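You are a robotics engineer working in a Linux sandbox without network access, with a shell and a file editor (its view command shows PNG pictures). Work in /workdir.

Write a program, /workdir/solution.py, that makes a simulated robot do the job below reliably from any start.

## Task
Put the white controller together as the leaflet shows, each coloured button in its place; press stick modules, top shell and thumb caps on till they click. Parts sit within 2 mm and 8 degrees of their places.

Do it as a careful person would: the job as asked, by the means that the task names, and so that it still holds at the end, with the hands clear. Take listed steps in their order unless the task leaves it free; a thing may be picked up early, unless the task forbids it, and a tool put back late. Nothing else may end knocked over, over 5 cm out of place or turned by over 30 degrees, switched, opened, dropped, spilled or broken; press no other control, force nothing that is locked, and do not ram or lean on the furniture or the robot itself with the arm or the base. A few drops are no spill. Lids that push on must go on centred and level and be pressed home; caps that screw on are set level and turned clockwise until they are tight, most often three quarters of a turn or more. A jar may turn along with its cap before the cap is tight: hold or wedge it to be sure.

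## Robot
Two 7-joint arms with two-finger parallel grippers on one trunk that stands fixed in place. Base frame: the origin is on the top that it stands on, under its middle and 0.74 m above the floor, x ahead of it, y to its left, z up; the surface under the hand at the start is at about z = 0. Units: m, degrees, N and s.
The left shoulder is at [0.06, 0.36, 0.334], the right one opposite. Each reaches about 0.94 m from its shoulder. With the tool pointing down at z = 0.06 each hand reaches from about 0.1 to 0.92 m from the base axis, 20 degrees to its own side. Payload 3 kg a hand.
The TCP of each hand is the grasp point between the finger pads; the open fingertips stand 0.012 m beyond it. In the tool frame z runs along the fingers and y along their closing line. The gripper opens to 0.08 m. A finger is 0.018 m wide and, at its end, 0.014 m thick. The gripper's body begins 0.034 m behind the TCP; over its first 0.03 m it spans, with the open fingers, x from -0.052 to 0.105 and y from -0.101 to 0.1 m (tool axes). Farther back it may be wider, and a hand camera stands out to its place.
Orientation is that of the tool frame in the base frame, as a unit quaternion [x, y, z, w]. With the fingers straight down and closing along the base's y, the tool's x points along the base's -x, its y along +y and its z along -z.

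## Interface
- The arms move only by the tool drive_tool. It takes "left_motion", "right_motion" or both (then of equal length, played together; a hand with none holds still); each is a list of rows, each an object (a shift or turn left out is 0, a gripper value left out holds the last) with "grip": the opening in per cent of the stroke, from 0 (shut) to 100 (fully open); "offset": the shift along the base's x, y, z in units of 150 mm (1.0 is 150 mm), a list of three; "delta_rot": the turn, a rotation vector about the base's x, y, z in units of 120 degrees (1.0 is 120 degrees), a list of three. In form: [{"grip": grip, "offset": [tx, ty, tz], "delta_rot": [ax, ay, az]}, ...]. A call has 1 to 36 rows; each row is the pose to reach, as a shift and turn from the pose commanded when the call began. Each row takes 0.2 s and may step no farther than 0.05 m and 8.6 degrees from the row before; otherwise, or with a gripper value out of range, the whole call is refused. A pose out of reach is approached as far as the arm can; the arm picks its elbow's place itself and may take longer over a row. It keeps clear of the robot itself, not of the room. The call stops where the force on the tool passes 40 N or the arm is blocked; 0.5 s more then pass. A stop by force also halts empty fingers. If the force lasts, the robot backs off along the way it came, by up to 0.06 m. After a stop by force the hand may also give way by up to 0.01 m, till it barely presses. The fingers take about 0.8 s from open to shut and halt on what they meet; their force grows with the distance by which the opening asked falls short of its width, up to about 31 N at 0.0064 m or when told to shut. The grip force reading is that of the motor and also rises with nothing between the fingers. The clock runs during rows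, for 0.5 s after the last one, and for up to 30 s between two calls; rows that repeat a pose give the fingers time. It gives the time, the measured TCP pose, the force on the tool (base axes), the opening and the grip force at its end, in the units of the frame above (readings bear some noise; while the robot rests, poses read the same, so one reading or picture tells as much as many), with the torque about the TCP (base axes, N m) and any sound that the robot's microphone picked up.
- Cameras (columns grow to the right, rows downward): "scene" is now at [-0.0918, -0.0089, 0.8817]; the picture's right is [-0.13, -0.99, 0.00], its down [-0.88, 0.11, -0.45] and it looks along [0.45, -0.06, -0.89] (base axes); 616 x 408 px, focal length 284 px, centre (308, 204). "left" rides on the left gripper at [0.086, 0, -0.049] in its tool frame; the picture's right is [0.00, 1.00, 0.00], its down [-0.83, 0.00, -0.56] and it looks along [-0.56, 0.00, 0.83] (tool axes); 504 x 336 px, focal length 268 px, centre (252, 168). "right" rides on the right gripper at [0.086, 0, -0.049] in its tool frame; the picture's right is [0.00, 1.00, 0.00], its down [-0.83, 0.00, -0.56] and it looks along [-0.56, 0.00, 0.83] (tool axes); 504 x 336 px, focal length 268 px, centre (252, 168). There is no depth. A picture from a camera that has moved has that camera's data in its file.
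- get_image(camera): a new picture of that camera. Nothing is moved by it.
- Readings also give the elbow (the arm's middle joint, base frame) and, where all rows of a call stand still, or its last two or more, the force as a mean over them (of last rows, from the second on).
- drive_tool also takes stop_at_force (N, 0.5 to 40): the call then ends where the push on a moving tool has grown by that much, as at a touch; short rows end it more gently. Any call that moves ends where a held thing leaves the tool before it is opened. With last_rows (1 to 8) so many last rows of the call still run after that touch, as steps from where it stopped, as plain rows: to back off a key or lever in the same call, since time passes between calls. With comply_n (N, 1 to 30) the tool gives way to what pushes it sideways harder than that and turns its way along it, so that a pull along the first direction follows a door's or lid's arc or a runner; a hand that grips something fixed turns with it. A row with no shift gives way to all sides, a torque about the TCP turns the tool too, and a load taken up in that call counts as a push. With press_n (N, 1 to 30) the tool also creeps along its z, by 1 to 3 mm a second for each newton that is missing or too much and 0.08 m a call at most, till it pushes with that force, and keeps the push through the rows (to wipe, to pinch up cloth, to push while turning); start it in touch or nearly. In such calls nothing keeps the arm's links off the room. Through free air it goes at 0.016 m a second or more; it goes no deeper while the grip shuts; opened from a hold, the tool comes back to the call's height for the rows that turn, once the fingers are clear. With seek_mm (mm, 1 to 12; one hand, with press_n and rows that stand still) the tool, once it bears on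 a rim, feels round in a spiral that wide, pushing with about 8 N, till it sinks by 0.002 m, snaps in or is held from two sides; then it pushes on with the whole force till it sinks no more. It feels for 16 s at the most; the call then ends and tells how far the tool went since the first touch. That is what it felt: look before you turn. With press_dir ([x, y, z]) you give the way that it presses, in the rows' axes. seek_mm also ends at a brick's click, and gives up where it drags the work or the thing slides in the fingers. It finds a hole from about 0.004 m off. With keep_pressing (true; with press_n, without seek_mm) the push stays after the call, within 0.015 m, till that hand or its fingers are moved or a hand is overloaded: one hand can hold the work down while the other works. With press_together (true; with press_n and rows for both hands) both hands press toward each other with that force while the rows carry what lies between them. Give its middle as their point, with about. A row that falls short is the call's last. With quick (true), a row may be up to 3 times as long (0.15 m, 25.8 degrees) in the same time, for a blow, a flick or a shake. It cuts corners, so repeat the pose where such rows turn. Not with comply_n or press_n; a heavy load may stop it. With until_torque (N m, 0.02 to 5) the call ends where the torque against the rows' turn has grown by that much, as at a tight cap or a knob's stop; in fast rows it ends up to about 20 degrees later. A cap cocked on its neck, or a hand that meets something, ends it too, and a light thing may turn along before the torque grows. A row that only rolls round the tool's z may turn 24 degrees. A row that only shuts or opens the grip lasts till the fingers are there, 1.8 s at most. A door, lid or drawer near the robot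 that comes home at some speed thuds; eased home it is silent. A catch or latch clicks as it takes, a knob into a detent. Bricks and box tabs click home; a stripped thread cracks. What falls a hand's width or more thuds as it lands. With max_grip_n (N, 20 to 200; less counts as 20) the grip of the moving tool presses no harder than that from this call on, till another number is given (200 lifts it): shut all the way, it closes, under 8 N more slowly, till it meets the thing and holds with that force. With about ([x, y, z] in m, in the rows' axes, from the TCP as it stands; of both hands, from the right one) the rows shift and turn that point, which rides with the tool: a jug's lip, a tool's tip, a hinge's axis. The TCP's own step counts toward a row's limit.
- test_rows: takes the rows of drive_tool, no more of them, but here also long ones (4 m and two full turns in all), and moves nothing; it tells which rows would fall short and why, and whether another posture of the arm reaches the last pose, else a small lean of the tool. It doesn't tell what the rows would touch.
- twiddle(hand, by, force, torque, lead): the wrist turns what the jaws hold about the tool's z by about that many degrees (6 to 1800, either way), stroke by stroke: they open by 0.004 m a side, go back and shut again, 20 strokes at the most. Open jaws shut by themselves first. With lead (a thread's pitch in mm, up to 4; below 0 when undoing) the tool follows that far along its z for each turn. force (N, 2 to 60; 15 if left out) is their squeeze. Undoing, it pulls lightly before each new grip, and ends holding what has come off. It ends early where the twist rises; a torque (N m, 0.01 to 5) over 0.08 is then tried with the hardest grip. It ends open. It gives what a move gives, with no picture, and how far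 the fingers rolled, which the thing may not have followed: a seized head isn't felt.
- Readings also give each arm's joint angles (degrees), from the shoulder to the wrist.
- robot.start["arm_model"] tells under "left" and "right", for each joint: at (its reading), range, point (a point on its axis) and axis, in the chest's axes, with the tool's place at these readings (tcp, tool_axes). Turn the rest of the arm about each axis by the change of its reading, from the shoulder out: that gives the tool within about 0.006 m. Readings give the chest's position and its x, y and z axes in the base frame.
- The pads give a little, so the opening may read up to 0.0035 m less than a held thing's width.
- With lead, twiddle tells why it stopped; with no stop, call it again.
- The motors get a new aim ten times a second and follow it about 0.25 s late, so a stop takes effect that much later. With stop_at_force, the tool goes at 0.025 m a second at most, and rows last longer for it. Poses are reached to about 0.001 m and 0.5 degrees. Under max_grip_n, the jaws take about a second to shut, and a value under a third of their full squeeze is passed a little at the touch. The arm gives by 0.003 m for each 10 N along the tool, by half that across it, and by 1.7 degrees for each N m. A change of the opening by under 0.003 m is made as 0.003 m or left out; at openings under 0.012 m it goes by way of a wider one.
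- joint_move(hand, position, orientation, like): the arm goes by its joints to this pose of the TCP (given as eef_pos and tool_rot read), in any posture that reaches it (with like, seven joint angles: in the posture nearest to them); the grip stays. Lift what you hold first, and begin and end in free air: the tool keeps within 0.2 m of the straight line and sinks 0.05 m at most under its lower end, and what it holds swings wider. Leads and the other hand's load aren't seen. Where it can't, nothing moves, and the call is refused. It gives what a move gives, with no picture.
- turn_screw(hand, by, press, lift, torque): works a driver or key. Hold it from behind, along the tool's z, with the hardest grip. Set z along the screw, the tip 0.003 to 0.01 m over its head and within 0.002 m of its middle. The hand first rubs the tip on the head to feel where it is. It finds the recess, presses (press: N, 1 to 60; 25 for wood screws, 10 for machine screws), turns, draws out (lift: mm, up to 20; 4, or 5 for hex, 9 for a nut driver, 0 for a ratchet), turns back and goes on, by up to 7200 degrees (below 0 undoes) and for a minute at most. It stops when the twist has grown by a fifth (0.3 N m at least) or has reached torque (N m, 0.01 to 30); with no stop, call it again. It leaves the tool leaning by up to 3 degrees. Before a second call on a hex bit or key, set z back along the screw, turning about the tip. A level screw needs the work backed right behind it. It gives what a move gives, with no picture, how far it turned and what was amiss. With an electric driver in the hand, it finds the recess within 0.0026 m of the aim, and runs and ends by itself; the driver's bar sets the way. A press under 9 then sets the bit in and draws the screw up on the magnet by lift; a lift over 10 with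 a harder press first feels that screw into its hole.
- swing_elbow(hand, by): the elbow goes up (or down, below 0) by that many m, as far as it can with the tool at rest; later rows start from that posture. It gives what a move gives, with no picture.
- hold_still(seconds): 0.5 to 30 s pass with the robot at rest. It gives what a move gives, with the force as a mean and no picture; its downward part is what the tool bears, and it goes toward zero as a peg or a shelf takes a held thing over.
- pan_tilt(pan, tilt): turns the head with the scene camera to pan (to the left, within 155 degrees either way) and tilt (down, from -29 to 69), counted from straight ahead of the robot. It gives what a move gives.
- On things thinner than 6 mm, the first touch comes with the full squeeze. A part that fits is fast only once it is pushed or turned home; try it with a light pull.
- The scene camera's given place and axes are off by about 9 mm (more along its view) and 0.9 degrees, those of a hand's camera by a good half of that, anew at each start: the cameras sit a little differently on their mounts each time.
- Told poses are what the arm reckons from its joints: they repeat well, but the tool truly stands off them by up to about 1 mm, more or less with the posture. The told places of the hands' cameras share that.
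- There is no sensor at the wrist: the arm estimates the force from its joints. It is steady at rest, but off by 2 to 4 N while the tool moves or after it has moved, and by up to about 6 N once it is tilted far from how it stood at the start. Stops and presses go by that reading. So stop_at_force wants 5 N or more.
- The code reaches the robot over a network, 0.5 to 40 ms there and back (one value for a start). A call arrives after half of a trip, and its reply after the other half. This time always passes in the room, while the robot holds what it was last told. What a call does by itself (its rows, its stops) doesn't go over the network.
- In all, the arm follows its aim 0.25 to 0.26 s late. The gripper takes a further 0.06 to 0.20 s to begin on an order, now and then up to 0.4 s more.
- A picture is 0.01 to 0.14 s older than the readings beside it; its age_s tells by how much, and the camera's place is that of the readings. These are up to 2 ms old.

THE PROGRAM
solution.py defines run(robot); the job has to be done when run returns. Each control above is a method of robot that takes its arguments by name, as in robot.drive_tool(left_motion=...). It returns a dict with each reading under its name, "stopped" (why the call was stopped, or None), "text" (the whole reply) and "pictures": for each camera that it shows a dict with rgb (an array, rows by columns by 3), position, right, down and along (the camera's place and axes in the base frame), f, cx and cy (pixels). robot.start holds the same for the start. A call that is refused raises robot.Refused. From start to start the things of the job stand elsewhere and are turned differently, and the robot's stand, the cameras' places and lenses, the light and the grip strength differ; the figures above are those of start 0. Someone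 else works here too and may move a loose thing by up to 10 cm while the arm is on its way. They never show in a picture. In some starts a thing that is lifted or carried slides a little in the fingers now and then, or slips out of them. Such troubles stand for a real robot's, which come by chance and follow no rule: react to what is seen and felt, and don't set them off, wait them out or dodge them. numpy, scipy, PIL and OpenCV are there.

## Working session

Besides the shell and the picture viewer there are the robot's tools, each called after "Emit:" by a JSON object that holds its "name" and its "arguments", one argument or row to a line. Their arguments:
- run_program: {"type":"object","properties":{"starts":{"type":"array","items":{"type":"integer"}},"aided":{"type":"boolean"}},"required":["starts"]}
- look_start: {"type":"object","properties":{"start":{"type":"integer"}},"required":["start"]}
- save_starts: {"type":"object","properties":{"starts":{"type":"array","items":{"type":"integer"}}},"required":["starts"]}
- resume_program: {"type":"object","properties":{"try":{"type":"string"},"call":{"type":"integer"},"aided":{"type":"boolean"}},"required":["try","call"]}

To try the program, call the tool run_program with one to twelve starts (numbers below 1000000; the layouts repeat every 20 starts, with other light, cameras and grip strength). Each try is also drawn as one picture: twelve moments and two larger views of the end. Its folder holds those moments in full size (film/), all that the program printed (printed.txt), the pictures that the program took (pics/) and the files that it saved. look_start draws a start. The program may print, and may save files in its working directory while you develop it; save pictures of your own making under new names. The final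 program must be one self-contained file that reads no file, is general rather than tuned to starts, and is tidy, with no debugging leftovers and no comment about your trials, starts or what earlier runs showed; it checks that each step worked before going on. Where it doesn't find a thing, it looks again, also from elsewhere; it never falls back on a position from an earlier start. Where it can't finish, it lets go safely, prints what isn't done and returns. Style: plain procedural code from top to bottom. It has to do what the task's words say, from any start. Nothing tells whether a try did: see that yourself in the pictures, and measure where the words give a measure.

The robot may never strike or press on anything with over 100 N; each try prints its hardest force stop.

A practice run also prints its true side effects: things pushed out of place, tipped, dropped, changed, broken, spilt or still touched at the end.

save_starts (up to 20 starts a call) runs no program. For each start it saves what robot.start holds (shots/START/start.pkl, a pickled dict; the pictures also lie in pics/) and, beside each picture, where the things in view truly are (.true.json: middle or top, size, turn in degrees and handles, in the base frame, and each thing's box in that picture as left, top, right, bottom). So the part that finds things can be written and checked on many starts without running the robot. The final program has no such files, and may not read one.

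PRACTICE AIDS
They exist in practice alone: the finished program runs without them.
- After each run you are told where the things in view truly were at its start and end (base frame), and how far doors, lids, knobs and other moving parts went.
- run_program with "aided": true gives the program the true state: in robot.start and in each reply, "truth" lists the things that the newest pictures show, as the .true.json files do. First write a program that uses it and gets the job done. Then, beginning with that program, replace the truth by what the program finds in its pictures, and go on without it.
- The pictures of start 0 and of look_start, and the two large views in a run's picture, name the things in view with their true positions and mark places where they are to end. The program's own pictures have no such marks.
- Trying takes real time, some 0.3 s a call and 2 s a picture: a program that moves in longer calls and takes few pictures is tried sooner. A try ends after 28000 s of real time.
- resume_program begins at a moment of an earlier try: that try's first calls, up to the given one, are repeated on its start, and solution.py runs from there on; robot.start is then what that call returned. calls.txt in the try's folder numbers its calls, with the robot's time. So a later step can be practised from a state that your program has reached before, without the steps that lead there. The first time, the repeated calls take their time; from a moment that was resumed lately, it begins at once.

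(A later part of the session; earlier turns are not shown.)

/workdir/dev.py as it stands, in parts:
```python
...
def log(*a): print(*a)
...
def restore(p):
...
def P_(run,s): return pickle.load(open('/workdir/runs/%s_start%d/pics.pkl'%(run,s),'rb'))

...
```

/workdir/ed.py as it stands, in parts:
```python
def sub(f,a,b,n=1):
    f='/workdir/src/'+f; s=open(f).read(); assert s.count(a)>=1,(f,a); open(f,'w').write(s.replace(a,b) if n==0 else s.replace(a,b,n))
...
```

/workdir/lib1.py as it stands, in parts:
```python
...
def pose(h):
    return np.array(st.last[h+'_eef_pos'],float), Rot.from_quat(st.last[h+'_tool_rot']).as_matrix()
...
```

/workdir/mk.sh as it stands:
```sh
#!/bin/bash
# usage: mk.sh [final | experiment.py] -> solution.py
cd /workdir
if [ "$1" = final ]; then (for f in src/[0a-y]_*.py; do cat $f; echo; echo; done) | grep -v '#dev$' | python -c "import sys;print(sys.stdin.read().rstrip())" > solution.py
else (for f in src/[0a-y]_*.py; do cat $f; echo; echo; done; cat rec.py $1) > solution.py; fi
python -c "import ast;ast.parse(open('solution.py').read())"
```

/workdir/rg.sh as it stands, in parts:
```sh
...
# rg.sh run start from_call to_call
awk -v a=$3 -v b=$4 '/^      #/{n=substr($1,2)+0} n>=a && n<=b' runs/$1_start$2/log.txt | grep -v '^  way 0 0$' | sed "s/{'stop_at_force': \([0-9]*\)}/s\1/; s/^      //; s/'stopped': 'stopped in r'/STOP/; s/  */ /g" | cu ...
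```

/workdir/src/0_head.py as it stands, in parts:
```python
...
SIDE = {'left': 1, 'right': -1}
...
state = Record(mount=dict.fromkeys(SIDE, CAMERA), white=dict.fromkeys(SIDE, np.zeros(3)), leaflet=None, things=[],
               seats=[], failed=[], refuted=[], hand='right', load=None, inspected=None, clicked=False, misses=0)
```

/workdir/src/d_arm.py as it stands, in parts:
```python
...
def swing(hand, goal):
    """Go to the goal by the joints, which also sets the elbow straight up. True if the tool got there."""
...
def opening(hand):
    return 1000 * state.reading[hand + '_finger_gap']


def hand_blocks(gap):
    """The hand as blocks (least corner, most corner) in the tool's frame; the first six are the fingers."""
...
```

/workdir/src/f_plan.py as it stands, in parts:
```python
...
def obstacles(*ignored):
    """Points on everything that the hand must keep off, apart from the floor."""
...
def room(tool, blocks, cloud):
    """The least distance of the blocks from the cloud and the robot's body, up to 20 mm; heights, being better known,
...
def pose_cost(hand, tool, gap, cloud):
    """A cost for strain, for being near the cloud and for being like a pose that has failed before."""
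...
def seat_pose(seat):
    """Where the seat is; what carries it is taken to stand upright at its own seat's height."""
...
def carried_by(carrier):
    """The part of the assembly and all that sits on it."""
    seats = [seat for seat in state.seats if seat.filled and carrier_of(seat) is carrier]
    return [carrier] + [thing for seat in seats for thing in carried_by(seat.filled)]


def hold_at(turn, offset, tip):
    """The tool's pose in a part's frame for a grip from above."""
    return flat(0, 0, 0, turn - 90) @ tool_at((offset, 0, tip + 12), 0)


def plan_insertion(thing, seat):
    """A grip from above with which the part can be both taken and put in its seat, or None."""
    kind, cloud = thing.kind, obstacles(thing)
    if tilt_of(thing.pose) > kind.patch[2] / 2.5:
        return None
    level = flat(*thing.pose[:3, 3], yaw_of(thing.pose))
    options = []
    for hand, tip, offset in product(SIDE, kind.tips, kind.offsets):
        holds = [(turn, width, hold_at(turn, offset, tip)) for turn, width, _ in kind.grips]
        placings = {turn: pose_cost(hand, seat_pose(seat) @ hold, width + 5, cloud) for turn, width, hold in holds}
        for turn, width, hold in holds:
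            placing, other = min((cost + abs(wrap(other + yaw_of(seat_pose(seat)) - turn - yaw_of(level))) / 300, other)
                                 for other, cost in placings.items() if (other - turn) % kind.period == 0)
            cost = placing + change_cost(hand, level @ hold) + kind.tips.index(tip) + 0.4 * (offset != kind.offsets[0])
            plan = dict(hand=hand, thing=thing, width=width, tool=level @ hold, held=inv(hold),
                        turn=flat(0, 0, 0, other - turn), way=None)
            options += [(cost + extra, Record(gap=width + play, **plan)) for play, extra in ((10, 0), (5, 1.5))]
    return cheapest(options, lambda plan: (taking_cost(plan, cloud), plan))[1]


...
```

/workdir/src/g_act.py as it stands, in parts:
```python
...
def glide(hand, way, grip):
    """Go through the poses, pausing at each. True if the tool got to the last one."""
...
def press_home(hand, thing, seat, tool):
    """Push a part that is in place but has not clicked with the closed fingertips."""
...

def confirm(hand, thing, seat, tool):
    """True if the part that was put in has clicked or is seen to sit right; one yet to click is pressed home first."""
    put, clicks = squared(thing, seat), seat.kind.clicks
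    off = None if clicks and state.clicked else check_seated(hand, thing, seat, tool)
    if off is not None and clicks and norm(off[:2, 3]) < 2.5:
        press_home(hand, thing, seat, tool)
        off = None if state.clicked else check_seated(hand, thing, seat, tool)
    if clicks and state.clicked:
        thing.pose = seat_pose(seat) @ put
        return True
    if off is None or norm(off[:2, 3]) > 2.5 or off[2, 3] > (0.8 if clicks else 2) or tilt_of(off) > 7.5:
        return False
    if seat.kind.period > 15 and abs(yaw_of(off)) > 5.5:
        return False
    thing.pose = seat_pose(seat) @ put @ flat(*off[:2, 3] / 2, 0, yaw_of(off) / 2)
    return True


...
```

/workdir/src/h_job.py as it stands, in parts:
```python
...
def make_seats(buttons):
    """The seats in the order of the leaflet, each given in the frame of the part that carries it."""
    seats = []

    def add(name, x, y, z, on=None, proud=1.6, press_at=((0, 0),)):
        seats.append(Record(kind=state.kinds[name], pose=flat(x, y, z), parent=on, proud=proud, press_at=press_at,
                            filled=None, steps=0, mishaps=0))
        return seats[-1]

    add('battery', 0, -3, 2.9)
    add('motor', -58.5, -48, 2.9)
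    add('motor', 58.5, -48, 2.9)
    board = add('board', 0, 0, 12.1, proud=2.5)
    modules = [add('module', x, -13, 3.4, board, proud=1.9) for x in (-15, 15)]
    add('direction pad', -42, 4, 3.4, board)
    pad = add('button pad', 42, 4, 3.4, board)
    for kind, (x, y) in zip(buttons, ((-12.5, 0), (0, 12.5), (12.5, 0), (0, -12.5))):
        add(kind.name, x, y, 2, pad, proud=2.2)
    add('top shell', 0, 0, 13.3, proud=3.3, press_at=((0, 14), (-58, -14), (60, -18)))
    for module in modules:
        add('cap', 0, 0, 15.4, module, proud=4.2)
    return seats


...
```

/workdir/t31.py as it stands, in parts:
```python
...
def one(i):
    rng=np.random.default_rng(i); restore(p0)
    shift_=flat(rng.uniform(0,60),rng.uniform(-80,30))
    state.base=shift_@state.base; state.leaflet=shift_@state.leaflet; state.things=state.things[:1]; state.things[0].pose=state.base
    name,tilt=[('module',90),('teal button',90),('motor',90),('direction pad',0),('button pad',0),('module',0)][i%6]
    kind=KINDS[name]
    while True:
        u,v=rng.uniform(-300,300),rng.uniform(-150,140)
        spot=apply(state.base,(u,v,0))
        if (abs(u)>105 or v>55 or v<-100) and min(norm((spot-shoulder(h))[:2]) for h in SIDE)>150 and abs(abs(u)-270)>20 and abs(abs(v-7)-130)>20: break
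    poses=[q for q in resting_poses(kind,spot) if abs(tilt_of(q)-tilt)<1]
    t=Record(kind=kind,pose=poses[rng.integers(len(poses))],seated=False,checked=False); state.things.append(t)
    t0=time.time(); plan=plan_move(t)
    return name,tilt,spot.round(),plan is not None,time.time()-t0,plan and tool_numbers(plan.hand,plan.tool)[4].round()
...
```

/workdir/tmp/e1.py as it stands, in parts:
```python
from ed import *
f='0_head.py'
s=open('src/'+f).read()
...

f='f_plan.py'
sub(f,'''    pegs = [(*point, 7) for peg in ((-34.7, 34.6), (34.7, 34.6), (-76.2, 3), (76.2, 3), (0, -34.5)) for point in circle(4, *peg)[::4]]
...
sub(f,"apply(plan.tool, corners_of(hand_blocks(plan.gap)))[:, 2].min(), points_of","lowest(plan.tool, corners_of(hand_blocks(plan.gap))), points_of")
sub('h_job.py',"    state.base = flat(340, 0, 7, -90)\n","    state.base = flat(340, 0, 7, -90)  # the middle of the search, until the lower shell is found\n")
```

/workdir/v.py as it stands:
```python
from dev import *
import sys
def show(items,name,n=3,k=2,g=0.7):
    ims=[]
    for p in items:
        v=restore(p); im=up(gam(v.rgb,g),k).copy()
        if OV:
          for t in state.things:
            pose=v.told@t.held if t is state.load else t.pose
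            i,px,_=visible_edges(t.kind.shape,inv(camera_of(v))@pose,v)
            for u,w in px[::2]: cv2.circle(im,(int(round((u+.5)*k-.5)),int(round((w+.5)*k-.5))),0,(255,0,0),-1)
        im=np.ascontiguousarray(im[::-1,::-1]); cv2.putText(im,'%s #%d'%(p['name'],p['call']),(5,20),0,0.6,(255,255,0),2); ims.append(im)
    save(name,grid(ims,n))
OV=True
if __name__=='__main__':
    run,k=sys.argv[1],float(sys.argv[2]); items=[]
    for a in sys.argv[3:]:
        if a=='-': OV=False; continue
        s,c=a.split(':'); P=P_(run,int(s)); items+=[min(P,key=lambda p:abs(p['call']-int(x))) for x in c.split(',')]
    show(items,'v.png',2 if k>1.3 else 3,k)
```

```bash
cd /workdir; sed -n '/STEP direction pad/,/STEP button pad/p' runs/035_start70/log.txt | sed "s/{'stop_at_force': \([0-9]*\)}/s\1/; s/^      //; s/'stopped': 'stopped in r'/STOP/; s/  */ /g" | cut -c1-210 | sed -n 14,60p; grep -n "pop" -B8 -A14 runs/035_start75/log.txt | sed "s/{'stop_at_force': \([0-9]*\)}/s\1/; s/  */ /g" | cut -c1-220
```

```text
#281 l drive [ 375.1 -323.4 27.5] err [-0.2 0.6 -0.1] F [0.6, -2.2, 0.4] gap 23.1 [ 77 63 -18 68 20 52 -37] 
 way 1.3 rows [28, 70, 70, 83, 83, 83] j3 -18
#282 l drive [342.4 32.4 83.5] err [0.1 0.2 0.2] F [-1.2, -2.2, -0.2] gap 23.1 [ 80 13 -28 149 18 20 -55] 
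#284 l drive [342.9 73. 55.6] err [-0.5 0.8 0.2] F [0.6, -3.0, -0.9] gap 23.1 [ 75 16 -24 153 27 14 -66] 
 assembly 0.56 [-0.27 0.28 0.27] -0.66
 carrier board 0.57 [-0.03 0.07 0.62] 0.38
 held 0.54 [ 0.17 -0.01 0.04] [-0.07 0.03 0.05]
#286 l drive s8 [342.8 73.1 44.5] err [-0.6 0.7 -0.3] F [1.4, -2.7, -1.2] gap 23.1 [ 72 18 -21 152 30 12 -68] 
#287 l drive s8 [344.2 72.2 45.7] err [0.3 0.6 0.5] F [0.4, -3.3, -1.3] gap 23.1 [ 73 18 -21 152 30 13 -68] 
#288 l drive s8 [343. 72.1 44.3] err [-0.3 0.4 -0.3] F [-1.0, -2.5, -0.7] gap 23.1 [ 72 18 -20 152 30 12 -68] 
#289 l drive s8 [344.2 72. 45.5] err [0.6 0.1 0.5] F [-0.7, -3.2, -0.4] gap 23.1 [ 73 18 -21 152 30 13 -68] 
#289 l above [344.2 72. 45.5] err [ 0.8 -0.4 0.7] F [-0.7, -3.2, -0.4] gap 23.1 [ 73 18 -21 152 30 13 -68] 
#290 l drive s8 [343.7 72.1 43.8] err [0.1 0.2 7. ] F [0.0, -1.1, 0.2] gap 23.1 [ 72 18 -20 152 30 12 -68] {STOP}
#290 l touch [343.7 72.1 43.8] err [ 0.3 -0.3 3.5] F [0.0, -1.1, 0.2] gap 23.1 [ 72 18 -20 152 30 12 -68] {STOP}
#291 l drive {'press_n': 9, 'seek_mm': 3} [339.7 72.4 40.4] err [-4. 0.3 -3.4] F [2.7, -3.0, 0.1] gap 23.1 [ 71 18 -18 153 30 10 -68] {STOP, 'the left tool went since': '[-0.0041, 0.0007, -0.0031]'}
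 SEEK [-3.65 0.03 0.05]
#292 l drive [339.9 72.6 46. ] err [ 0.2 0.2 -0.3] F [1.3, -1.4, -0.2] gap 23.1 [ 72 17 -20 153 29 11 -67] 
 held 0.54 [ 0.11 -0.02 0.02] [-0.02 0. 0.44]
#294 l drive s8 [343. 73.1 45. ] err [-0.4 0.7 0.2] F [-0.1, -1.7, -0.9] gap 23.1 [ 71 18 -20 153 28 12 -67] 
#295 l drive s8 [343.4 71.9 44.8] err [-0.3 0.3 0.1] F [-0.7, -2.0, 0.2] gap 23.1 [ 71 18 -20 152 28 12 -67] 
#296 l drive s8 [343.4 72. 44.9] err [-0.3 0. 0.2] F [-0.8, -2.0, 0.2] gap 23.1 [ 71 18 -20 152 28 12 -67] 
#296 l above [343.4 72. 44.9] err [ 0. -0.4 0.1] F [-0.8, -2.0, 0.2] gap 23.1 [ 71 18 -20 152 28 12 -67] 
#297 l drive s8 [344.2 71.8 44. ] err [ 0.5 -0.2 6.8] F [0.2, -0.4, 1.0] gap 23.1 [ 71 18 -19 152 29 12 -67] {STOP}
#297 l touch [344.2 71.8 44. ] err [ 0.8 -0.6 3.7] F [0.2, -0.4, 1.0] gap 23.1 [ 71 18 -19 152 29 12 -67] {STOP}
#298 l drive {'press_n': 9, 'seek_mm': 3} [340. 71.9 40.4] err [-4.2 0.1 -3.6] F [1.4, 0.2, 1.7] gap 23.1 [ 69 18 -17 153 29 10 -67] {STOP, 'the left tool went since': '[-0.0042, 0.0003, -0.0031]'}
 SEEK [-3.35 -0.47 0.05]
#299 l drive [339.8 72. 46.5] err [-0.2 0.1 0.2] F [0.2, -2.6, -0.7] gap 23.1 [ 71 17 -19 153 27 11 -66] 
 held 0.56 [ 0.15 -0.03 0.02] [0.01 0.01 0.61]
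#301 l drive s8 [344.6 72.3 44.8] err [-0.1 -0.1 -0. ] F [-0.3, -2.4, -0.2] gap 23.1 [ 69 18 -18 152 28 12 -67] 
#301 l above [344.6 72.3 44.8] err [-0.1 -0.1 -0. ] F [-0.3, -2.4, -0.2] gap 23.1 [ 69 18 -18 152 28 12 -67] 
#302 l drive s8 [345. 72.2 43.6] err [ 0.3 -0.2 6.2] F [-1.8, -3.1, 0.4] gap 23.1 [ 70 18 -18 152 27 12 -66] {STOP}
#302 l touch [345. 72.2 43.6] err [ 1.6 -0.2 3.3] F [-1.8, -3.1, 0.4] gap 23.1 [ 70 18 -18 152 27 12 -66] {STOP}
#303 l drive {'press_n': 9, 'seek_mm': 3} [341.5 70.7 40.3] err [-3.5 -1.5 -3.3] F [-0.4, -0.6, 1.0] gap 23.1 [ 68 18 -17 152 26 11 -65] {STOP, 'the left tool went since': '[-0.0035, -0.0012, -0.0029]'}
 SEEK [-1.85 -1.67 -0.05]
#304 l drive [341.5 70.7 40.3] err [0. 0. 0.] F [-0.2, -1.6, -1.1] gap 29.1 [ 68 18 -17 152 26 11 -65] 
#305 l drive [341.6 70.8 51.5] err [ 0.1 0.1 -0.8] F [1.8, -3.3, -0.7] gap 29.1 [ 70 16 -20 153 24 13 -62] 
 way 0.8 joints [52, 100, 100, 100, 100, 89] j3 -20
#306 l drive [341.6 70.4 99. ] err [ 0.1 -0.3 -0.6] F [0.3, -0.6, -1.0] gap 60.0 [ 77 6 -29 155 8 20 -51] 
#307 l swing [342.1 32.3 99.1] err [-0. -0.1 -0.4] F [-1.1, -2.7, -0.2] gap 60.0 [ 49 9 0 150 -1 22 -42] 
#308 l drive [341.9 32.2 89. ] err [-0.2 -0.2 -0. ] F [1.1, -3.2, -0.7] gap 60.0 [ 49 10 0 150 -1 20 -42] 
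#310 l drive [343.2 72.3 60.9] err [-0.2 -0.1 -0.1] F [-0.3, 0.4, -1.1] gap 60.0 [ 46 13 -1 154 0 13 -46] 
 assembly 0.65 [-1.27 -0.76 -0.09] 0.43
 carrier board 0.53 [ 0.34 -0.58 -0.02] 0.44
 CHECK direction pad 0.48 [-0.22 0.85 -0.02] [-0.33 -0.24 0.01] False 0.48 0.43
STEP button pad t=538
575- #432 l drive s8 [326.5 -10.9 53.3] err [-0.2 0.4 0.3] F [0.6, 0.0, -0.2] gap 8.4 [ 62 19 -7 145 8 16 -131] 
576- #433 l drive s8 [326.4 -11.4 52.3] err [-0.5 0.2 -0.4] F [0.6, 0.2, -0.1] gap 8.4 [ 62 20 -7 144 8 16 -131] 
577- #433 l above [326.4 -11.4 52.3] err [-0.3 -0.1 -0.7] F [0.6, 0.2, -0.1] gap 8.4 [ 62 20 -7 144 8 16 -131] 
578- #434 l drive s8 [327. -11.9 45.2] err [ 0.1 -0.3 1.3] F [-0.3, 0.8, 3.8] gap 8.4 [ 62 21 -6 144 8 15 -131] 
579- #434 l touch [327. -11.9 45.2] err [ 0.3 -0.6 -1.3] F [-0.3, 0.8, 3.8] gap 8.4 [ 62 21 -6 144 8 15 -131] 
580- #435 l drive [326.6 -12.3 45.3] err [-0.3 -0.7 1.4] F [0.2, -1.8, 0.0] gap 14.0 [ 62 21 -6 144 8 15 -131] 
581- #436 l drive [327.4 -11.6 55.8] err [ 0.5 0. -0.1] F [0.2, -0.1, 0.2] gap 14.3 [ 62 19 -6 144 8 16 -130] 
582- way 0.0 rows [56, 65, 65, 90, 90, 90] j3 -6
583: #437 l drive [287. -12.1 89.2] err [ 0.3 -0.3 -0.4] F [1.1, 0.6, 0.7] gap 59.9 [ 66 11 -7 150 4 20 -123] {'heard': 'pop'}
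584- #439 l drive [326.2 -11.3 61.6] err [-0.5 -0. 0. ] F [1.0, 0.6, 0.1] gap 59.9 [ 61 18 -6 145 6 18 -129] 
585- assembly 0.54 [-0.15 0.33 -0.32] -0.25
586- carrier button pad 0.49 [-0.66 0.25 0.25] -0.75
587- CHECK orange button 0.55 [-0.6 -0.15 -0.45] [-1.95 1.11 -0.96] False 0.55 0.53
588-STEP top shell t=704
589- way 0.8 joints [62, 100, 100, 105, 105, 105] j3 -6
590- #441 l drive [326.7 -11.3 99.3] err [-0. -0. -0.3] F [1.2, -0.2, 0.5] gap 79.8 [ 61 11 -7 146 4 23 -128] 
591- #442 l swing [321.4 30.8 105.3] err [-0.1 0.1 -0.1] F [0.4, 0.5, -0.7] gap 79.8 [ 52 6 -1 152 0 22 52] 
592- #443 l drive [321.5 30.7 105.4] err [ 0. 0. -0.] F [0.5, 0.4, -0.7] gap 79.8 [ 52 6 -1 152 0 22 52] 
593- way 0.0 rows [105, 105, 105, 96, 96, 96] j3 -1
594- #445 l drive [325.6 -8. 96.4] err [ 0.2 -0.4 0.2] F [1.5, -1.4, 0.1] gap 79.8 [ 51 21 8 126 -20 61 -16] 
595- way 0.3 rows [96, 96, 96, 130, 105, 105] j3 8
596- #447 l drive [329.1 31.1 105.3] err [-0.2 -0.3 -0.1] F [-0.1, 1.0, -0.5] gap 79.8 [ 35 7 15 152 -5 22 -115] 
597- assembly 0.61 [-0.3 0.49 -0.27] -0.09
```

```bash
cd /workdir; grep -ho "'heard': '[^']*'" runs/0[23]*_start*/log.txt | sort | uniq -c; grep -H "'heard': 'pop" runs/0[23]*_start*/log.txt | sed "s/  */ /g" | cut -c1-200; python v.py 035 1 75:431,438,440 -
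```

```text
      7 'heard': 'pop'
    286 'heard': 'snap'
      4 'heard': 'snap, snap'
      1 'heard': 'thud'
runs/024_start14/log.txt: #358 l drive [327.6 -12.7 46.6] err [ 0.2 -1.9 1.3] F [-2.6, -3.5, 1.5] gap 13.6 [ 71 21 -14 143 18 17 42] {'heard': 'pop'}
runs/024_start16/log.txt: #487 l drive {'press_n': 9, 'seek_mm': 3} [324.5 17.9 58.9] err [-0.1 0.6 -2.3] F [-1.0, -1.3, 2.4] gap 17.8 [ 72 17 -16 149 18 16 -35] {'stopped': 'stopped in r', 'the left 
runs/024_start16/log.txt: #487 l sought [324.5 17.9 58.9] err [ 0.3 -0.2 3.3] F [-1.0, -1.3, 2.4] gap 17.8 [ 72 17 -16 149 18 16 -35] {'stopped': 'stopped in r', 'the left tool went since': '[0.0005, 
runs/025_start25/log.txt: #505 r drive [285.5 -10.9 89.3] err [-0.6 -0.2 -0.3] F [-0.3, 0.0, -0.2] gap 60.5 [ 53 8 4 153 -2 18 -120] {'heard': 'pop'}
runs/028_start13/log.txt: #1018 l drive [327.2 -10.8 46.5] err [-0.1 0. 0.5] F [0.0, -0.1, 2.1] gap 14.0 [ 42 21 10 144 -14 16 -116] {'heard': 'pop'}
runs/028_start6/log.txt: #443 l drive [284.7 -11.7 89.7] err [0. 0.5 0.2] F [0.3, -2.0, 0.9] gap 59.9 [ 55 10 3 150 -2 20 -121] {'heard': 'pop'}
runs/035_start75/log.txt: #437 l drive [287. -12.1 89.2] err [ 0.3 -0.3 -0.4] F [1.1, 0.6, 0.7] gap 59.9 [ 66 11 -7 150 4 20 -123] {'heard': 'pop'}
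```

View /workdir/tmp/v.png

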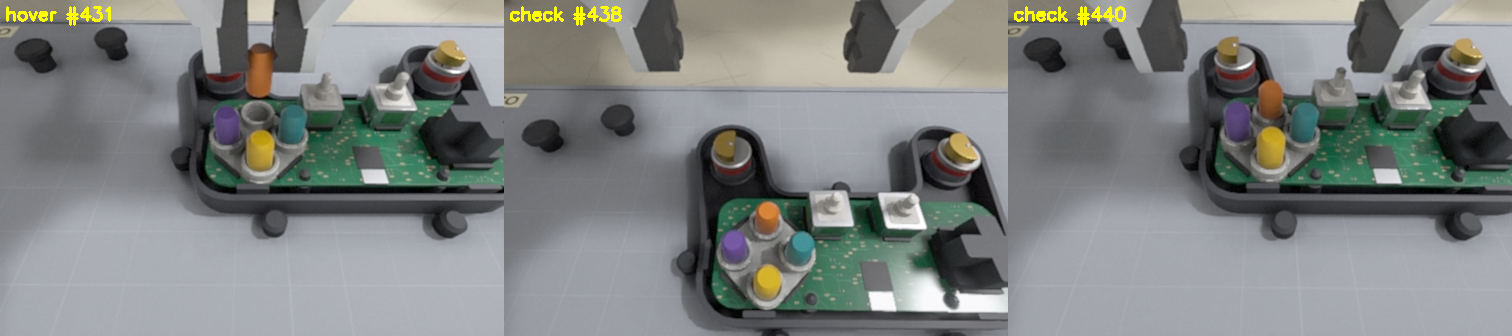

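```bash
cd /workdir; for d in 024_start14 024_start16 025_start25 028_start13 028_start6 035_start75; do echo == $d; grep -h "^STEP\|heard" runs/$d/log.txt | grep -v " touch \| sought \| pressed " | sed "s/  */ /g" | awk '/^STEP/{s=$0; next} {match($0,/heard.: .[^'"'"']*/); print s, $1, $5,$6,$7,$8,$9, substr($0,RSTART,RLENGTH)}' | cut -c1-130; done; grep -l "snap, snap" runs/0[23]*/log.txt
```

```text
== 024_start14
STEP module t=236 #182 24} [324.3 44.7 57.2] err heard': 'snap
STEP module t=279 #214 24} [326.7 13. 56.6] err heard': 'snap
STEP orange button t=525 #358 -12.7 46.6] err [ 0.2 heard': 'pop
STEP top shell t=566 #402 8} [319.3 -30.7 51.5] err heard': 'snap
STEP cap t=1016 #662 18} [324.3 44.8 56.7] err heard': 'snap
STEP cap t=1051 #685 18} [324.1 15.9 56.7] err heard': 'snap, snap
== 024_start16
STEP module t=341 #220 26} [323.6 45.7 40.7] err heard': 'snap
STEP module t=370 #247 26} [325.7 15. 40.2] err heard': 'snap
STEP top shell t=677 #439 26} [338. 30.5 38. ] heard': 'snap
STEP cap t=712 #464 18} [324.4 44.2 56.6] err heard': 'snap
STEP cap t=750 #487 9, 'seek_mm': 3} [324.5 17.9 heard': 'pop
STEP cap t=750 SEEK 3.3 ] [] 63.9] | 
STEP cap t=750 #488 18} [324.4 17.7 57.2] err heard': 'snap
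== 025_start25
STEP module t=320 #226 18} [324.6 44.3 40.3] err heard': 'snap
STEP module t=358 #277 26} [325.6 14.1 40.4] err heard': 'snap
STEP orange button t=590 #505 -10.9 89.3] err [-0.6 -0.2 heard': 'pop
STEP top shell t=776 #548 26} [338.4 30.2 38.2] err heard': 'snap
STEP cap t=808 #615 18} [325.9 45.5 57.3] err heard': 'snap
STEP cap t=906 #637 18} [325.8 14.6 56.6] err heard': 'snap, snap
== 028_start13
STEP module t=904 #696 18} [325.2 46. 40.8] err heard': 'snap
STEP module t=1114 #742 18} [325.6 14.7 40.6] err heard': 'snap
STEP orange button t=1558 #1018 -10.8 46.5] err [-0.1 0. heard': 'pop
STEP orange button t=1558 #1019 -10.6 58.1] err [0.1 0.2 heard': 'snap
STEP top shell t=1593 #1048 26} [338.8 29.8 38.2] err heard': 'snap
STEP cap t=1643 #1074 18} [323.8 45.7 56.8] err heard': 'snap
STEP cap t=1678 #1156 18} [323.7 15.5 58.2] err heard': 'snap
== 028_start6
STEP module t=310 #238 18} [324.5 44.3 40.4] err heard': 'snap
STEP module t=367 #279 26} [324.7 13.9 40.2] err heard': 'snap
STEP orange button t=618 #443 -11.7 89.7] err [0. 0.5 heard': 'pop
STEP top shell t=654 #471 26} [337.5 29.1 37.3] err heard': 'snap
STEP cap t=704 #492 18} [324.5 45. 56.9] err heard': 'snap
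STEP cap t=733 #610 18} [323.9 14. 56.9] err heard': 'snap, snap
== 035_start75
STEP module t=265 #218 18} [324.7 44.9 40.4] err heard': 'snap
STEP module t=339 #241 26} [326. 14.3 40.4] err heard': 'snap
STEP orange button t=557 #437 -12.1 89.2] err [ 0.3 heard': 'pop
STEP top shell t=704 #466 26} [338.5 30.4 37.8] err heard': 'snap
STEP cap t=758 #485 18} [325.2 45.9 58.1] err heard': 'snap
STEP cap t=788 #508 18} [325.8 15. 57. ] heard': 'snap, snap
runs/024_start14/log.txt
runs/025_start25/log.txt
runs/028_start6/log.txt
runs/035_start75/log.txt
```

```bash
cd /workdir; cat rec.py | head -80; head -3 runs/035_start63/calls.txt | cut -c1-300; grep -n "'stopped'" runs/035_start63/log.txt | grep " drive " | sed "s/{'stop_at_force': \([0-9]*\)}/s\1/; s/  */ /g" | cut -c1-150 | awk '{print}' | head -40; cat resume.py
```

```text
# ---- development recorder
import pickle, time
class Recorder:
    def __init__(self, robot):
        self.robot = robot; self.start = robot.start; self.Refused = robot.Refused
        self.pics = []; self.tag = ''; self.last = robot.start; self.truth = {}; self.n = 0; self.what = ''
    def __getattr__(self, name):
        def call(**kw):
            reply = getattr(self.robot, name)(**kw); self.n += 1
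            if name == 'get_image':
                d = dict(reply['pictures'][kw['camera']]); d.update(name=self.tag, cam=kw['camera'], truth=reply.get('truth'), call=self.n,
                    mount={k: v.copy() for k, v in state.mount.items()}, white=dict(state.white), base=state.base.copy(), leaflet=state.leaflet,
                    things=[(t.kind.name, t.pose.copy(), t.seated, t.held.copy() if t is state.load else None) for t in state.things],
                    read={k: v for k, v in self.last.items() if k not in ('pictures', 'truth', 'text', 'arm_model')})
                self.pics.append(d)
            elif 't' in reply: self.last = reply
            return reply
        return call
    def dump(self): pickle.dump(self.pics, open('pics.pkl', 'wb'))
np.set_printoptions(precision=2, suppress=True, linewidth=200)
def log(*a):
    with open('log.txt', 'a') as f: print(*a, file=f)
def say(h, what, goal):
    r = state.reading
    extra = {k[:24]: str(v)[:70 if k != 'stopped' else 12] for k, v in r.items() if not any(k.startswith(a) for a in ('left_', 'right_', 'chest', 'head', 'text', 'pictures', 'truth', 'right joints', 'left joints', 'stops so', 'arm_model')) and k != 't' and v is not None}
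    for k in [k for k in extra if k.startswith('hardest')]:
        if getattr(state, 'hardest', None) == extra[k]: del extra[k]
        else: state.hardest = extra[k]; log('  HARDEST', extra[k])
    extra = {k: v for k, v in extra.items() if not k.startswith('stopped in')}
    T = tool_pose(h)
    log('      #%d' % state.robot.n, h[0], what or state.robot.what, T[:3, 3].round(1), 'err', (T - goal)[:3, 3].round(1), 'F', r[h + '_contact_force'], 'gap %.1f' % opening(h), np.round(r[h + '_joint angles']).astype(int), extra or '')
1 1.4 s drive_tool
2 2.5 s drive_tool
3 3.2 s drive_tool
113: #85 r drive s8 [335.7 30.5 26. ] err [-0.2 0.3 3.1] F [-1.9, -1.5, 1.3] gap 45.0 [ 53 26 2 139 -3 15 -123] {'stopped': 'stopped in r'}
149: #113 r drive s8 [291.4 89.9 33.3] err [0.6 0.2 3.1] F [0.8, -2.5, 1.7] gap 18.7 [ 79 28 -14 134 20 20 4] {'stopped': 'stopped in r'}
183: #140 r drive s8 [290. -27.9 32.6] err [-0.8 -0.3 2.8] F [-1.0, -1.5, 2.6] gap 18.7 [ 63 19 -6 153 11 9 -42] {'stopped': 'stopped in r'}
200: #152 r drive s8 [292. 241.2 37.5] err [ 0.4 0.9 12.5] F [-0.2, 0.3, 1.3] gap 55.8 [ 73 42 -4 104 4 34 -35] {'stopped': 'stopped in r'}
276: #206 r drive s8 [338. 10.4 33.5] err [ 0.1 -0. 4.8] F [0.0, -2.0, 1.4] gap 45.2 [ 55 23 -2 143 2 14 -38] {'stopped': 'stopped in r'}
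328: #246 r drive s8 [325.4 46. 41.9] err [0.3 0.8 4. ] F [-0.8, -0.2, 2.2] gap 15.0 [ 75 25 -15 138 20 19 -47] {'stopped': 'stopped in r'}
330: #247 r drive s18 [325.3 46. 40.7] err [-0.1 0. 7.8] F [-0.7, -1.3, 3.1] gap 15.0 [ 74 25 -15 138 20 19 -47] {'stopped': 'stopped in r', 'heard': 
363: #273 l drive s8 [325.3 14.9 41.5] err [ 0.7 -0.7 4.5] F [0.9, -0.2, 1.6] gap 15.0 [ 52 19 0 148 0 12 -38] {'stopped': 'stopped in r'}
365: #274 l drive s18 [324.5 15.7 40.3] err [-0.8 0.8 7.8] F [1.0, -0.3, 0.2] gap 15.0 [ 52 19 0 148 0 12 -38] {'stopped': 'stopped in r', 'heard': 's
392: #295 l drive s8 [342.6 72.6 42.4] err [0.3 0.1 5.2] F [1.0, 0.3, -0.2] gap 23.2 [ 44 16 1 154 -1 10 -44] {'stopped': 'stopped in r'}
394: #296 l drive {'press_n': 9, 'seek_mm': 3} [340. 71.6 40.1] err [-2.6 -1. -2.3] F [1.2, 1.1, 1.6] gap 23.2 [ 45 17 0 154 -2 9 -42] {'stopped': 'st
450: #339 l drive s8 [341.9 -11.6 37. ] err [-0.4 -0.3 2.6] F [1.3, 1.1, 2.7] gap 38.2 [ 80 25 -22 141 30 18 -58] {'stopped': 'stopped in r'}
554: #413 l drive s8 [339.6 -27.6 43.1] err [-0.4 -0. 2.7] F [1.3, -0.7, 1.1] gap 8.3 [ 44 23 9 140 -12 17 -73] {'stopped': 'stopped in r'}
588: #437 l drive s8 [325.6 -11.9 46.4] err [0.5 0.1 2.9] F [0.1, 1.0, -0.6] gap 8.3 [ 63 21 -7 144 10 16 47] {'stopped': 'stopped in r'}
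637: #470 r drive s8 [337.7 30.5 39.6] err [0.2 0. 4. ] F [-1.0, -2.7, 3.3] gap 57.5 [ 53 24 2 140 -2 17 -34] {'stopped': 'stopped in r'}
639: #471 r drive s18 [338.1 30.9 39.4] err [0.4 0.4 8.8] F [-0.6, -2.5, 2.9] gap 57.5 [ 52 24 2 140 -2 17 -34] {'stopped': 'stopped in r'}
640: #472 r drive s26 [338.2 30.5 37.9] err [ 0.1 -0.4 10.2] F [-0.5, -2.1, 3.7] gap 57.5 [ 52 24 2 140 -2 16 -34] {'stopped': 'stopped in r', 'heard'
669: #495 l drive s8 [324.4 45. 57.8] err [ 0.2 -0.2 5.2] F [0.8, 0.6, 2.2] gap 17.7 [ 54 14 -3 153 2 13 -41] {'stopped': 'stopped in r'}
671: #496 l drive s18 [324.3 45.1 56.3] err [-0.1 0.1 7.5] F [1.4, 0.1, 1.7] gap 17.7 [ 53 14 -3 153 2 13 -41] {'stopped': 'stopped in r', 'heard': 's
768: #577 l drive s8 [325. 14.9 58.1] err [ 0.3 -0.6 5. ] F [0.0, -0.5, 1.0] gap 18.0 [ 54 16 -1 149 1 15 -23] {'stopped': 'stopped in r'}
770: #578 l drive s18 [324.6 15. 56.9] err [-0.4 0.1 7.8] F [-0.4, 1.2, 2.1] gap 18.0 [ 53 16 -1 149 1 15 -23] {'stopped': 'stopped in r', 'heard': 's
# usage: python resume.py RUN START CALL [experiment.py]  -> solution.py that goes on from that picture
import sys, pickle, base64, zlib, subprocess, numpy as np
run,s,call=sys.argv[1],int(sys.argv[2]),int(sys.argv[3])
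P=pickle.load(open('/workdir/runs/%s_start%d/pics.pkl'%(run,s),'rb'))
p=min(P,key=lambda p:abs(p['call']-call))
def plain(x):
    if isinstance(x,np.ndarray): return x.tolist()
    if isinstance(x,dict): return {k:plain(v) for k,v in x.items()}
    if isinstance(x,(list,tuple)): return [plain(v) for v in x]
    if isinstance(x,np.generic): return x.item()
    return x
d=plain({k:p[k] for k in ('mount','white','base','leaflet','things','read','cam','call')})
d['arms']=plain(pickle.load(open('/workdir/shots/0/start.pkl','rb'))['arm_model'])
subprocess.run(['./mk.sh'],check=True)
open('solution.py','a').write('''
SAVED=%r
def look_over():
    p=SAVED; A=np.array
    state.mount.update({k:A(v) for k,v in p['mount'].items()}); state.white={k:A(v) for k,v in p['white'].items()}
    state.arms=p['arms']; state.base=A(p['base']); state.leaflet=A(p['leaflet'])
    state.things=[Record(kind=state.kinds[n],pose=A(pose),seated=seated,checked=False) for n,pose,seated,held in p['things']]
    state.robot.last=state.reading=p['read']; state.robot.n=p['call']; state.aim={h:tool_pose(h) for h in SIDE}; state.hand=p['cam']
    state.seats=make_seats([state.kinds[c+' button'] for c in ('teal','yellow','purple','orange')])
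    for t in state.things[1:]:
        if t.seated:
            s=min((s for s in state.seats if s.kind is t.kind and not s.filled and (s.parent is None or s.parent.filled)),key=lambda s:norm(seat_pose(s)[:3,3]-t.pose[:3,3])) if False else None
    todo=[t for t in state.things[1:] if t.seated]
    for s in state.seats:
        if s.parent is None or s.parent.filled:
            near=[t for t in todo if t.kind is s.kind and norm(seat_pose(s)[:3,3]-t.pose[:3,3])<6]
            if near: s.filled=near[0]
    experiment()
def experiment(): pass
'''%d+(open(sys.argv[4]).read() if len(sys.argv)>4 else ''))
src=open('solution.py').read().replace("state.aim = {hand: tool_pose(hand) for hand in SIDE}\n    state.base = flat(340","state.base = flat(340")
src=src.replace("    state.arms = robot.start['arm_model']\n","")
open('solution.py','w').write(src)
print('resume at call',p['call'],p['name'])
```

```bash
cd /workdir; grep -n "def travel" -A16 src/g_act.py; grep -n "def two_views" -A18 src/g_act.py; grep -n "def inspect" -A12 src/g_act.py; grep -n "def take_step" -A45 src/g_act.py; grep -n "def got_there" -A12 src/d_arm.py
```

```text
56:def travel(hand, goal, grip=None):
57-    """Go to the goal by the clearest way. True if the tool got there."""
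58-    cloud, blocks = obstacles(), blocks_with_load(max(opening(hand), grip or 0))
59-    cost, (way, leg) = cheapest(ways_to(hand, goal), lambda *way: (way_trouble(hand, *way, blocks, cloud), way), 0.1)
60-    log('  way %.1f' % cost, 'joints' if leg else 'rows', [round(pose[2, 3]) for pose in way], 'j3 %.0f' % state.reading[hand + '_joint angles'][2])  #dev
61-    clear = not leg or glide(hand, way[1:leg + 1], grip)
62-    if leg and clear:
63-        clear = swing(hand, way[leg + 1]) or not state.reading.get('stopped')
64-    arrived = clear and glide(hand, way[leg + 1 if leg else 1:], grip)
65-    if not arrived and (not state.load or holding(hand)):
66-        state.failed.append((hand, goal))
67-    return arrived
68-
69-
70-def park(hand):
71-    goal = tool_at((500, 420, 420) if hand == 'left' else (640, -270, 420), -45 * SIDE[hand])
72-    if not (travel(hand, goal, 80) or travel(hand, goal, 80) or swing(hand, goal)):
88:def two_views(hand, pose, lift, grip=None):
89-    """Pictures from beside and above the tool pose and from straight above it; None if the hand did not get there."""
90-    near, cloud, gap = frame((0, 0, lift)) @ pose, obstacles(), max(opening(hand), grip or 0)
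91-    steps = apply(flat(0, 0, 0, tool_numbers(hand, pose)[6]),
92-                  [(40, 0, 28), (15, 35, 28), (15, -35, 28), (-15, 30, 28), (-15, -30, 28), (0, 0, 40)])
93-    limit = max(8, pose_cost(hand, near, 0, cloud) + 2)
94-    far = min((frame(step) @ near for step in steps), key=lambda far: max(pose_cost(hand, far, gap, cloud), limit))
95-    if travel(hand, far, grip):
96-        first = photo(hand)
97-        if move(hand, frame((0, 0, 28)) @ near, near, step=15, rest=2):
98-            return [first, photo(hand)]
99-    if not state.load or holding(hand):
100-        state.failed.append((hand, pose))
101-    return None
102-
103-
104-def survey(variant):
105-    """Pictures of the whole table from above; each variant takes them from other places."""
106-    x, y = ((350, 0), (300, 60), (385, -60), (290, -30))[variant % 4]
142:def inspect(plan):
143-    """Look closely at the part that the plan is to take. False if it is not there."""
144-    hand, thing, shape = plan.hand, plan.thing, plan.thing.kind.shape
145-    use(hand)
146-    state.inspected = None
147-    tips, heights = lowest(plan.tool, corners_of(hand_blocks(plan.gap))), points_of(thing)[:, 2]
148-    state.robot.tag = 'pick'  #dev
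149-    views = two_views(hand, plan.tool, heights.max() + max(0, state.base[2, 3] - heights.min()) + 8 - tips, plan.gap)
150-    if not views:
151-        return True
152-    if is_stray(thing):
153-        seen = match_anyhow(thing.kind, views, middle_of(thing), 6, [thing.pose])
154-    else:
491:def take_step(seat):
492-    """Do the next thing that helps to fill the seat. False after a mishap."""
493-    if seat.steps == 0: log('STEP', seat.kind.name, 't=%.0f' % state.reading['t'])  #dev
494-    if seat.kind.name == 'top shell' and seat.steps == 0:
495-        views = close_views()
496-        realign(seat, views)
497-        return all_in_place(views)
498-    for thing in wanted_for(seat):
499-        if not thing.checked and lies_in(thing, seat):
500-            log('  LIES IN')  #dev
501-            tools = [seat_pose(seat) @ hold_at(turn, 0, seat.kind.tips[0]) for turn, _, _ in seat.kind.grips]
502-            state.clicked, thing.checked = False, True
503-            if confirm(state.hand, thing, seat, min(tools, key=partial(strain, state.hand))):
504-                thing.seated, seat.filled = True, thing
505-            return True
506-    plan = state.misses < 3 and choose_plan(seat) or next(filter(None, map(plan_push, wanted_for(seat))), None)
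507-    if plan: log('  plan', plan.thing.kind.name, plan.hand, 'push' if plan.way is not None else 'direct' if plan.turn is not None else 'move', tool_numbers(plan.hand, plan.tool), plan.gap)  #dev
508-    if not plan:
509-        log('  NO PLAN')  #dev
510-        state.refuted, state.misses = state.refuted + wanted_for(seat), 0
511-    elif state.inspected is not plan.thing or plan.hand != state.hand:
512-        return inspect(plan)
513-    elif plan.way is None:
514-        return carry_out(plan, seat)
515-    else:
516-        push(plan)
517-    return False
518-
519-
520-def assemble():
521-    """Fill the seats in their order; after each mishap, look everything over again."""
522-    while open_seats():
523-        seat = open_seats()[0]
524-        if not take_step(seat):
525-            seat.mishaps += 1
526-            look_again(seat.mishaps)
527-        seat.steps += 1
528-        if not seat.filled and (seat.mishaps > 10 or seat.steps > 50):
529-            raise Stuck('the ' + seat.kind.name + ' could not be put in')
109:def got_there(hand, goal, reading):
110-    """Take in the reading after a move. True if the tool is at the goal."""
111-    state.reading = reading
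112-    state.clicked |= 'snap' in (reading.get('heard') or '')
113-    say(hand, '', goal)  #dev
114-    miss = inv(goal) @ tool_pose(hand)
115-    there = not reading.get('stopped') and norm(miss[:3, 3]) < 5 and norm(rotvec_of(miss)) < 3
116-    state.aim[hand] = goal if there else tool_pose(hand)
117-    return there
118-
119-
120-def drive(hand, poses, grip=None, **options):
121-    """Play the poses, with the jaws going to grip (mm), but stop short of the arm's limits, where it would swing its
```

```bash
cd /workdir; cat > tmp/e2.py <<'EOF'
from ed import *
f='g_act.py'
sub(f,'"""Go to the goal by the clearest way. True if the tool got there."""','"""Go to the goal by the clearest way; the jaws go to grip once the hand has risen. True if the tool got there."""')
sub(f,'''    clear = not leg or glide(hand, way[1:leg + 1], grip)
    if leg and clear:
        clear = swing(hand, way[leg + 1]) or not state.reading.get('stopped')
''','''    rise_first = grip is not None and abs(grip - opening(hand)) > 2 and way[1][2, 3] > way[0][2, 3]
    clear = not rise_first or glide(hand, way[1:2], None)
    if leg and clear:
        clear = glide(hand, way[1:leg + 1], grip) and (swing(hand, way[leg + 1]) or not state.reading.get('stopped'))
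''')
sub(f,"near, step=15, rest=2):","near, step=15, rest=2, stop_at_force=10):")
sub(f,'"""Look closely at the part that the plan is to take. False if it is not there."""','"""Look closely at the part that the plan is to take. False if it is not there, or something is in the way."""')
sub(f,'''    if not views:
        return True
    if is_stray''','''    if not views:
        return not state.reading.get('stopped')
    if is_stray''')
sub(f,'''            tools = [seat_pose(seat) @ hold_at(turn, 0, seat.kind.tips[0]) for turn, _, _ in seat.kind.grips]
''','')
sub(f,"min(tools, key=partial(strain, state.hand))","easiest_hold(state.hand, seat)")
sub('f_plan.py','''def plan_insertion(''','''def easiest_hold(hand, seat):
    tools = [seat_pose(seat) @ hold_at(turn, 0, seat.kind.tips[0]) for turn, _, _ in seat.kind.grips]
    return min(tools, key=partial(strain, hand))


def plan_insertion(''')
sub(f,'''def confirm(''','''def press_again(hand):
    """After a part was heard to pop out of its catch, press on all those that have clicked until one does so again."""
    state.clicked = state.popped = False
    log('  PRESS AGAIN')  #dev
    for seat in state.seats:
        if seat.filled and seat.kind.clicks and len(carried_by(seat.filled)) == 1:
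            press_home(hand, seat.filled, seat, easiest_hold(hand, seat))


def confirm(''')
sub(f,'''        seat.steps += 1
''','''        if state.popped:
            press_again(state.hand)
        seat.steps += 1
''')
sub('d_arm.py','''    state.clicked |= 'snap' in (reading.get('heard') or '')
''','''    state.clicked |= 'snap' in (reading.get('heard') or '')
    state.popped |= 'pop' in (reading.get('heard') or '')
''')
sub('0_head.py',"load=None, inspected=None, clicked=False, misses=0)","load=None, inspected=None, misses=0,\n               clicked=False, popped=False)")
sub('h_job.py','''    for kind, (x, y) in zip(buttons, ((-12.5, 0), (0, 12.5), (12.5, 0), (0, -12.5))):
''','''    left, top, right, bottom = buttons
    # The two beside the stick module go in first, while the fingers still have room on other sides of them.
    for kind, x, y in ((left, -12.5, 0), (bottom, 0, -12.5), (top, 0, 12.5), (right, 12.5, 0)):
''')
EOF
PYTHONPATH=. python tmp/e2.py; ./mk.sh; cat dev.py; cat > t48.py <<'EOF'
import sys; from dev import *
import solution as S
from solution import *
for run,s in (('035',75),('035',78),('035',61)):
    P=P_(run,s); p=[p for p in P if p['name']=='hover' and any(n=='teal button' and h is not None for n,_,_,h in p['things'])][0]
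    restore(p); state.load=None
    for order in ('new',):
        state.seats=make_seats([state.kinds[c+' button'] for c in ('teal','yellow','purple','orange')])
        for seat in state.seats:
            if seat.parent is None or seat.parent.filled:
                near=[t for t in state.things if t.seated and t.kind is seat.kind and norm(seat_pose(seat)[:3,3]-t.pose[:3,3])<6]
                if near: seat.filled=near[0]
        for seat in state.seats[8:12]:
            cloud=obstacles(); k=seat.kind
            for hand in SIDE:
                res=sorted((pose_cost(hand,seat_pose(seat)@hold_at(t,o,tip),14,cloud)+k.tips.index(tip),t,o,tip,room(seat_pose(seat)@hold_at(t,o,tip),hand_blocks(14),cloud)) for t,_,_ in k.grips for o in k.offsets for tip in k.tips)
                print(s,k.name,hand,np.round(res[0],1),np.round(res[1],1))
            t=[t for t in state.things if t.kind is k][0]; t.pose=seat_pose(seat); t.seated=True; seat.filled=t
EOF
python t48.py
```

```text
import glob
for _f in sorted(glob.glob('/workdir/src/[0a-y]_*.py')): exec(compile(open(_f).read(),_f,'exec'))
from tools import load, save, up, grid, survey, truth, gam
import time
np.set_printoptions(precision=2,suppress=True,linewidth=200)
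def mkview(p,camera=None):
    camera=camera or p.get('cam','right')
    state.reading=p['read']
    if camera!='scene' and camera+'_eef_pos' not in p['read']:
        R=np.array([p['right'],p['down'],p['along']]).T@CAMERA[:3,:3].T
        state.reading={camera+'_eef_pos':np.array(p['position'])-R@CAMERA[:3,3]/1000,camera+'_tool_rot':[0,1,0,0],camera+'_finger_gap':0.08}
    return make_view(p,camera)
def overlay(view,items,k=4,g=0.6,crop=None,pad=15):
    im=up(gam(view.rgb,g),k).copy(); allp=[]
    for shape,pose in items:
        i,px,n=visible_edges(shape,inv(camera_of(view))@pose,view); allp.append(px)
        for u,v in px: cv2.circle(im,(int(round((u+.5)*k-.5)),int(round((v+.5)*k-.5))),0 if k<4 else 1,(255,0,0),-1)
    px=np.vstack(allp)
    if len(px)==0: return im[:10,:10]
    lo=np.maximum(px.min(0)-pad,0).astype(int)*k; hi=(px.max(0)+pad).astype(int)*k
    if crop: c=px.mean(0).astype(int); lo=np.maximum(c-crop//2,0)*k; hi=lo+crop*k
    return np.ascontiguousarray(im[lo[1]:hi[1],lo[0]:hi[0]][::-1,::-1])
def residuals(shape,views,poses,names=None,reach=2.5):
    """per edge group: best dx,dy,dz,dr"""
    data={}
    for v,pose in zip(views,poses):
        T=inv(camera_of(v))@pose; i,px,n=visible_edges(shape,T,v)
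        if len(i)<5: continue
        o,c=find_edges(v,px,n,reach); out=unit((shape.first[i]+shape.second[i])*[1,1,0])
        J=np.stack([((project(v,apply(T,shape.points[i]+0.01*d))-px)*n).sum(1)/0.01 for d in (np.eye(3)[0],np.eye(3)[1],np.eye(3)[2],out)],1)
        for g in np.unique(shape.group[i]):
            m=shape.group[i]==g; data.setdefault(g,[]).append(np.c_[J[m],o[m],c[m]])
    for g in sorted(data):
        if names is not None and g//100 not in names: continue
        D=np.vstack(data[g]); J,o,c=D[:,:4],D[:,4],D[:,5]; x=np.zeros(4)
        if len(D)<15: continue
        for s in (2,1,.6,.5,.5,.5):
            w=c/(1+((o-J@x)/s)**2)**2; x=np.linalg.solve(J.T@(J*w[:,None])+np.eye(4)*2,J.T@(w*o))
        print(g//100,'side' if g%100==99 else 'z%.1f'%((g%100-4)/2),len(D),'dx,dy,dz,dr',x,'q %.2f'%w.mean())
import pickle
STARTS=(20,21,22,23,24,26,27,33,35,36,38)
def pics(start,run='01[45]'):
    return pickle.load(open(sorted(glob.glob('/workdir/runs/%s_start%d/pics.pkl'%(run,start)))[-1],'rb'))
def true_base(P):
    c=1000*np.array([t for t in truth(P) if t['name']=='lower shell'][0]['centre']); return flat(c[0]+22,c[1],7,-90)
def setup(s):
    c=pickle.load(open('/workdir/cal.pkl','rb'))[s]; state.mount.update(c['mount']); return pics(s),c['base']
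def all_truth(s):
    T=truth(survey(s%20))
    return [t for t in T if 'leaflet' not in t['name'] and 'tray' not in t['name']]
KINDS=state.kinds=make_kinds()
def log(*a): print(*a)
NAMES={'rumble motor':'motor','controller battery':'battery','controller board':'board','stick module':'module','thumb cap':'cap'}
def tkind(t): return KINDS[NAMES.get(t['name'],t['name'])]
def prepared(s):
    P,state.base=setup(s); V=[mkview(p) for p in P if p['name']=='survey']
    state.white={'left':np.zeros(3),'right':np.zeros(3)}
    for h in SIDE: balance_white([v for v in V if v.camera==h])
    return P,V
def judge(found,T):
    out='';used=[]
    for f in found:
        d=[norm(middle_of(f)[:2]-1000*np.array(t['centre'][:2])) if tkind(t) is f.kind else 999 for t in T]; t=T[int(np.argmin(d))]
        if min(d)<7:
            used.append(t); bad=abs(tilt_of(f.pose)-t['tilt'])>8
            if f.score<0.5 or bad: out+=' %s %.2f%s;'%(f.kind.name,f.score,' t%.0f/%d'%(tilt_of(f.pose),t['tilt']) if bad else '')
        else: out+=' FALSE %s %.2f %s;'%(f.kind.name,f.score,middle_of(f).round())
    for t in T:
        if 'lower' not in t['name'] and not any(t is u for u in used): out+=' MISSED %s %s t%d;'%(t['name'],np.round(1000*np.array(t['centre'])),t['tilt'])
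    return out
ALL=[k for k in KINDS.values() for _ in range(2 if k.name in('motor','module','cap') else 1) if k.name!='lower shell']
def restore(p):
    state.mount.update(p['mount']); state.white=dict(p['white']); state.base=p['base']; state.leaflet=p['leaflet']; state.load=None
    state.things=[]
    for n,pose,seated,held in p['things']:
        t=Record(kind=KINDS[n],pose=pose,seated=seated,checked=False); state.things.append(t)
        if held is not None: t.held=held; state.load=t
    state.reading=p['read']; state.aim={h:tool_pose(h) for h in SIDE}; state.hand=p['cam']; state.failed=[]
    state.seats=make_seats([KINDS[c+' button'] for c in ('teal','yellow','purple','orange')])
    for s in state.seats:
        if s.parent is None or s.parent.filled:
            near=[t for t in state.things[1:] if t.seated and t.kind is s.kind and norm(seat_pose(s)[:3,3]-t.pose[:3,3])<6]
            if near: s.filled=near[0]
    return mkview(p)
def P_(run,s): return pickle.load(open('/workdir/runs/%s_start%d/pics.pkl'%(run,s),'rb'))

state.arms=pickle.load(open('/workdir/shots/0/start.pkl','rb'))['arm_model']Traceback (most recent call last):
  File "/workdir/t48.py", line 8, in <module>
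    state.seats=make_seats([state.kinds[c+' button'] for c in ('teal','yellow','purple','orange')])
                            ^^^^^^^^^^^
AttributeError: 'Record' object has no attribute 'kinds'
```

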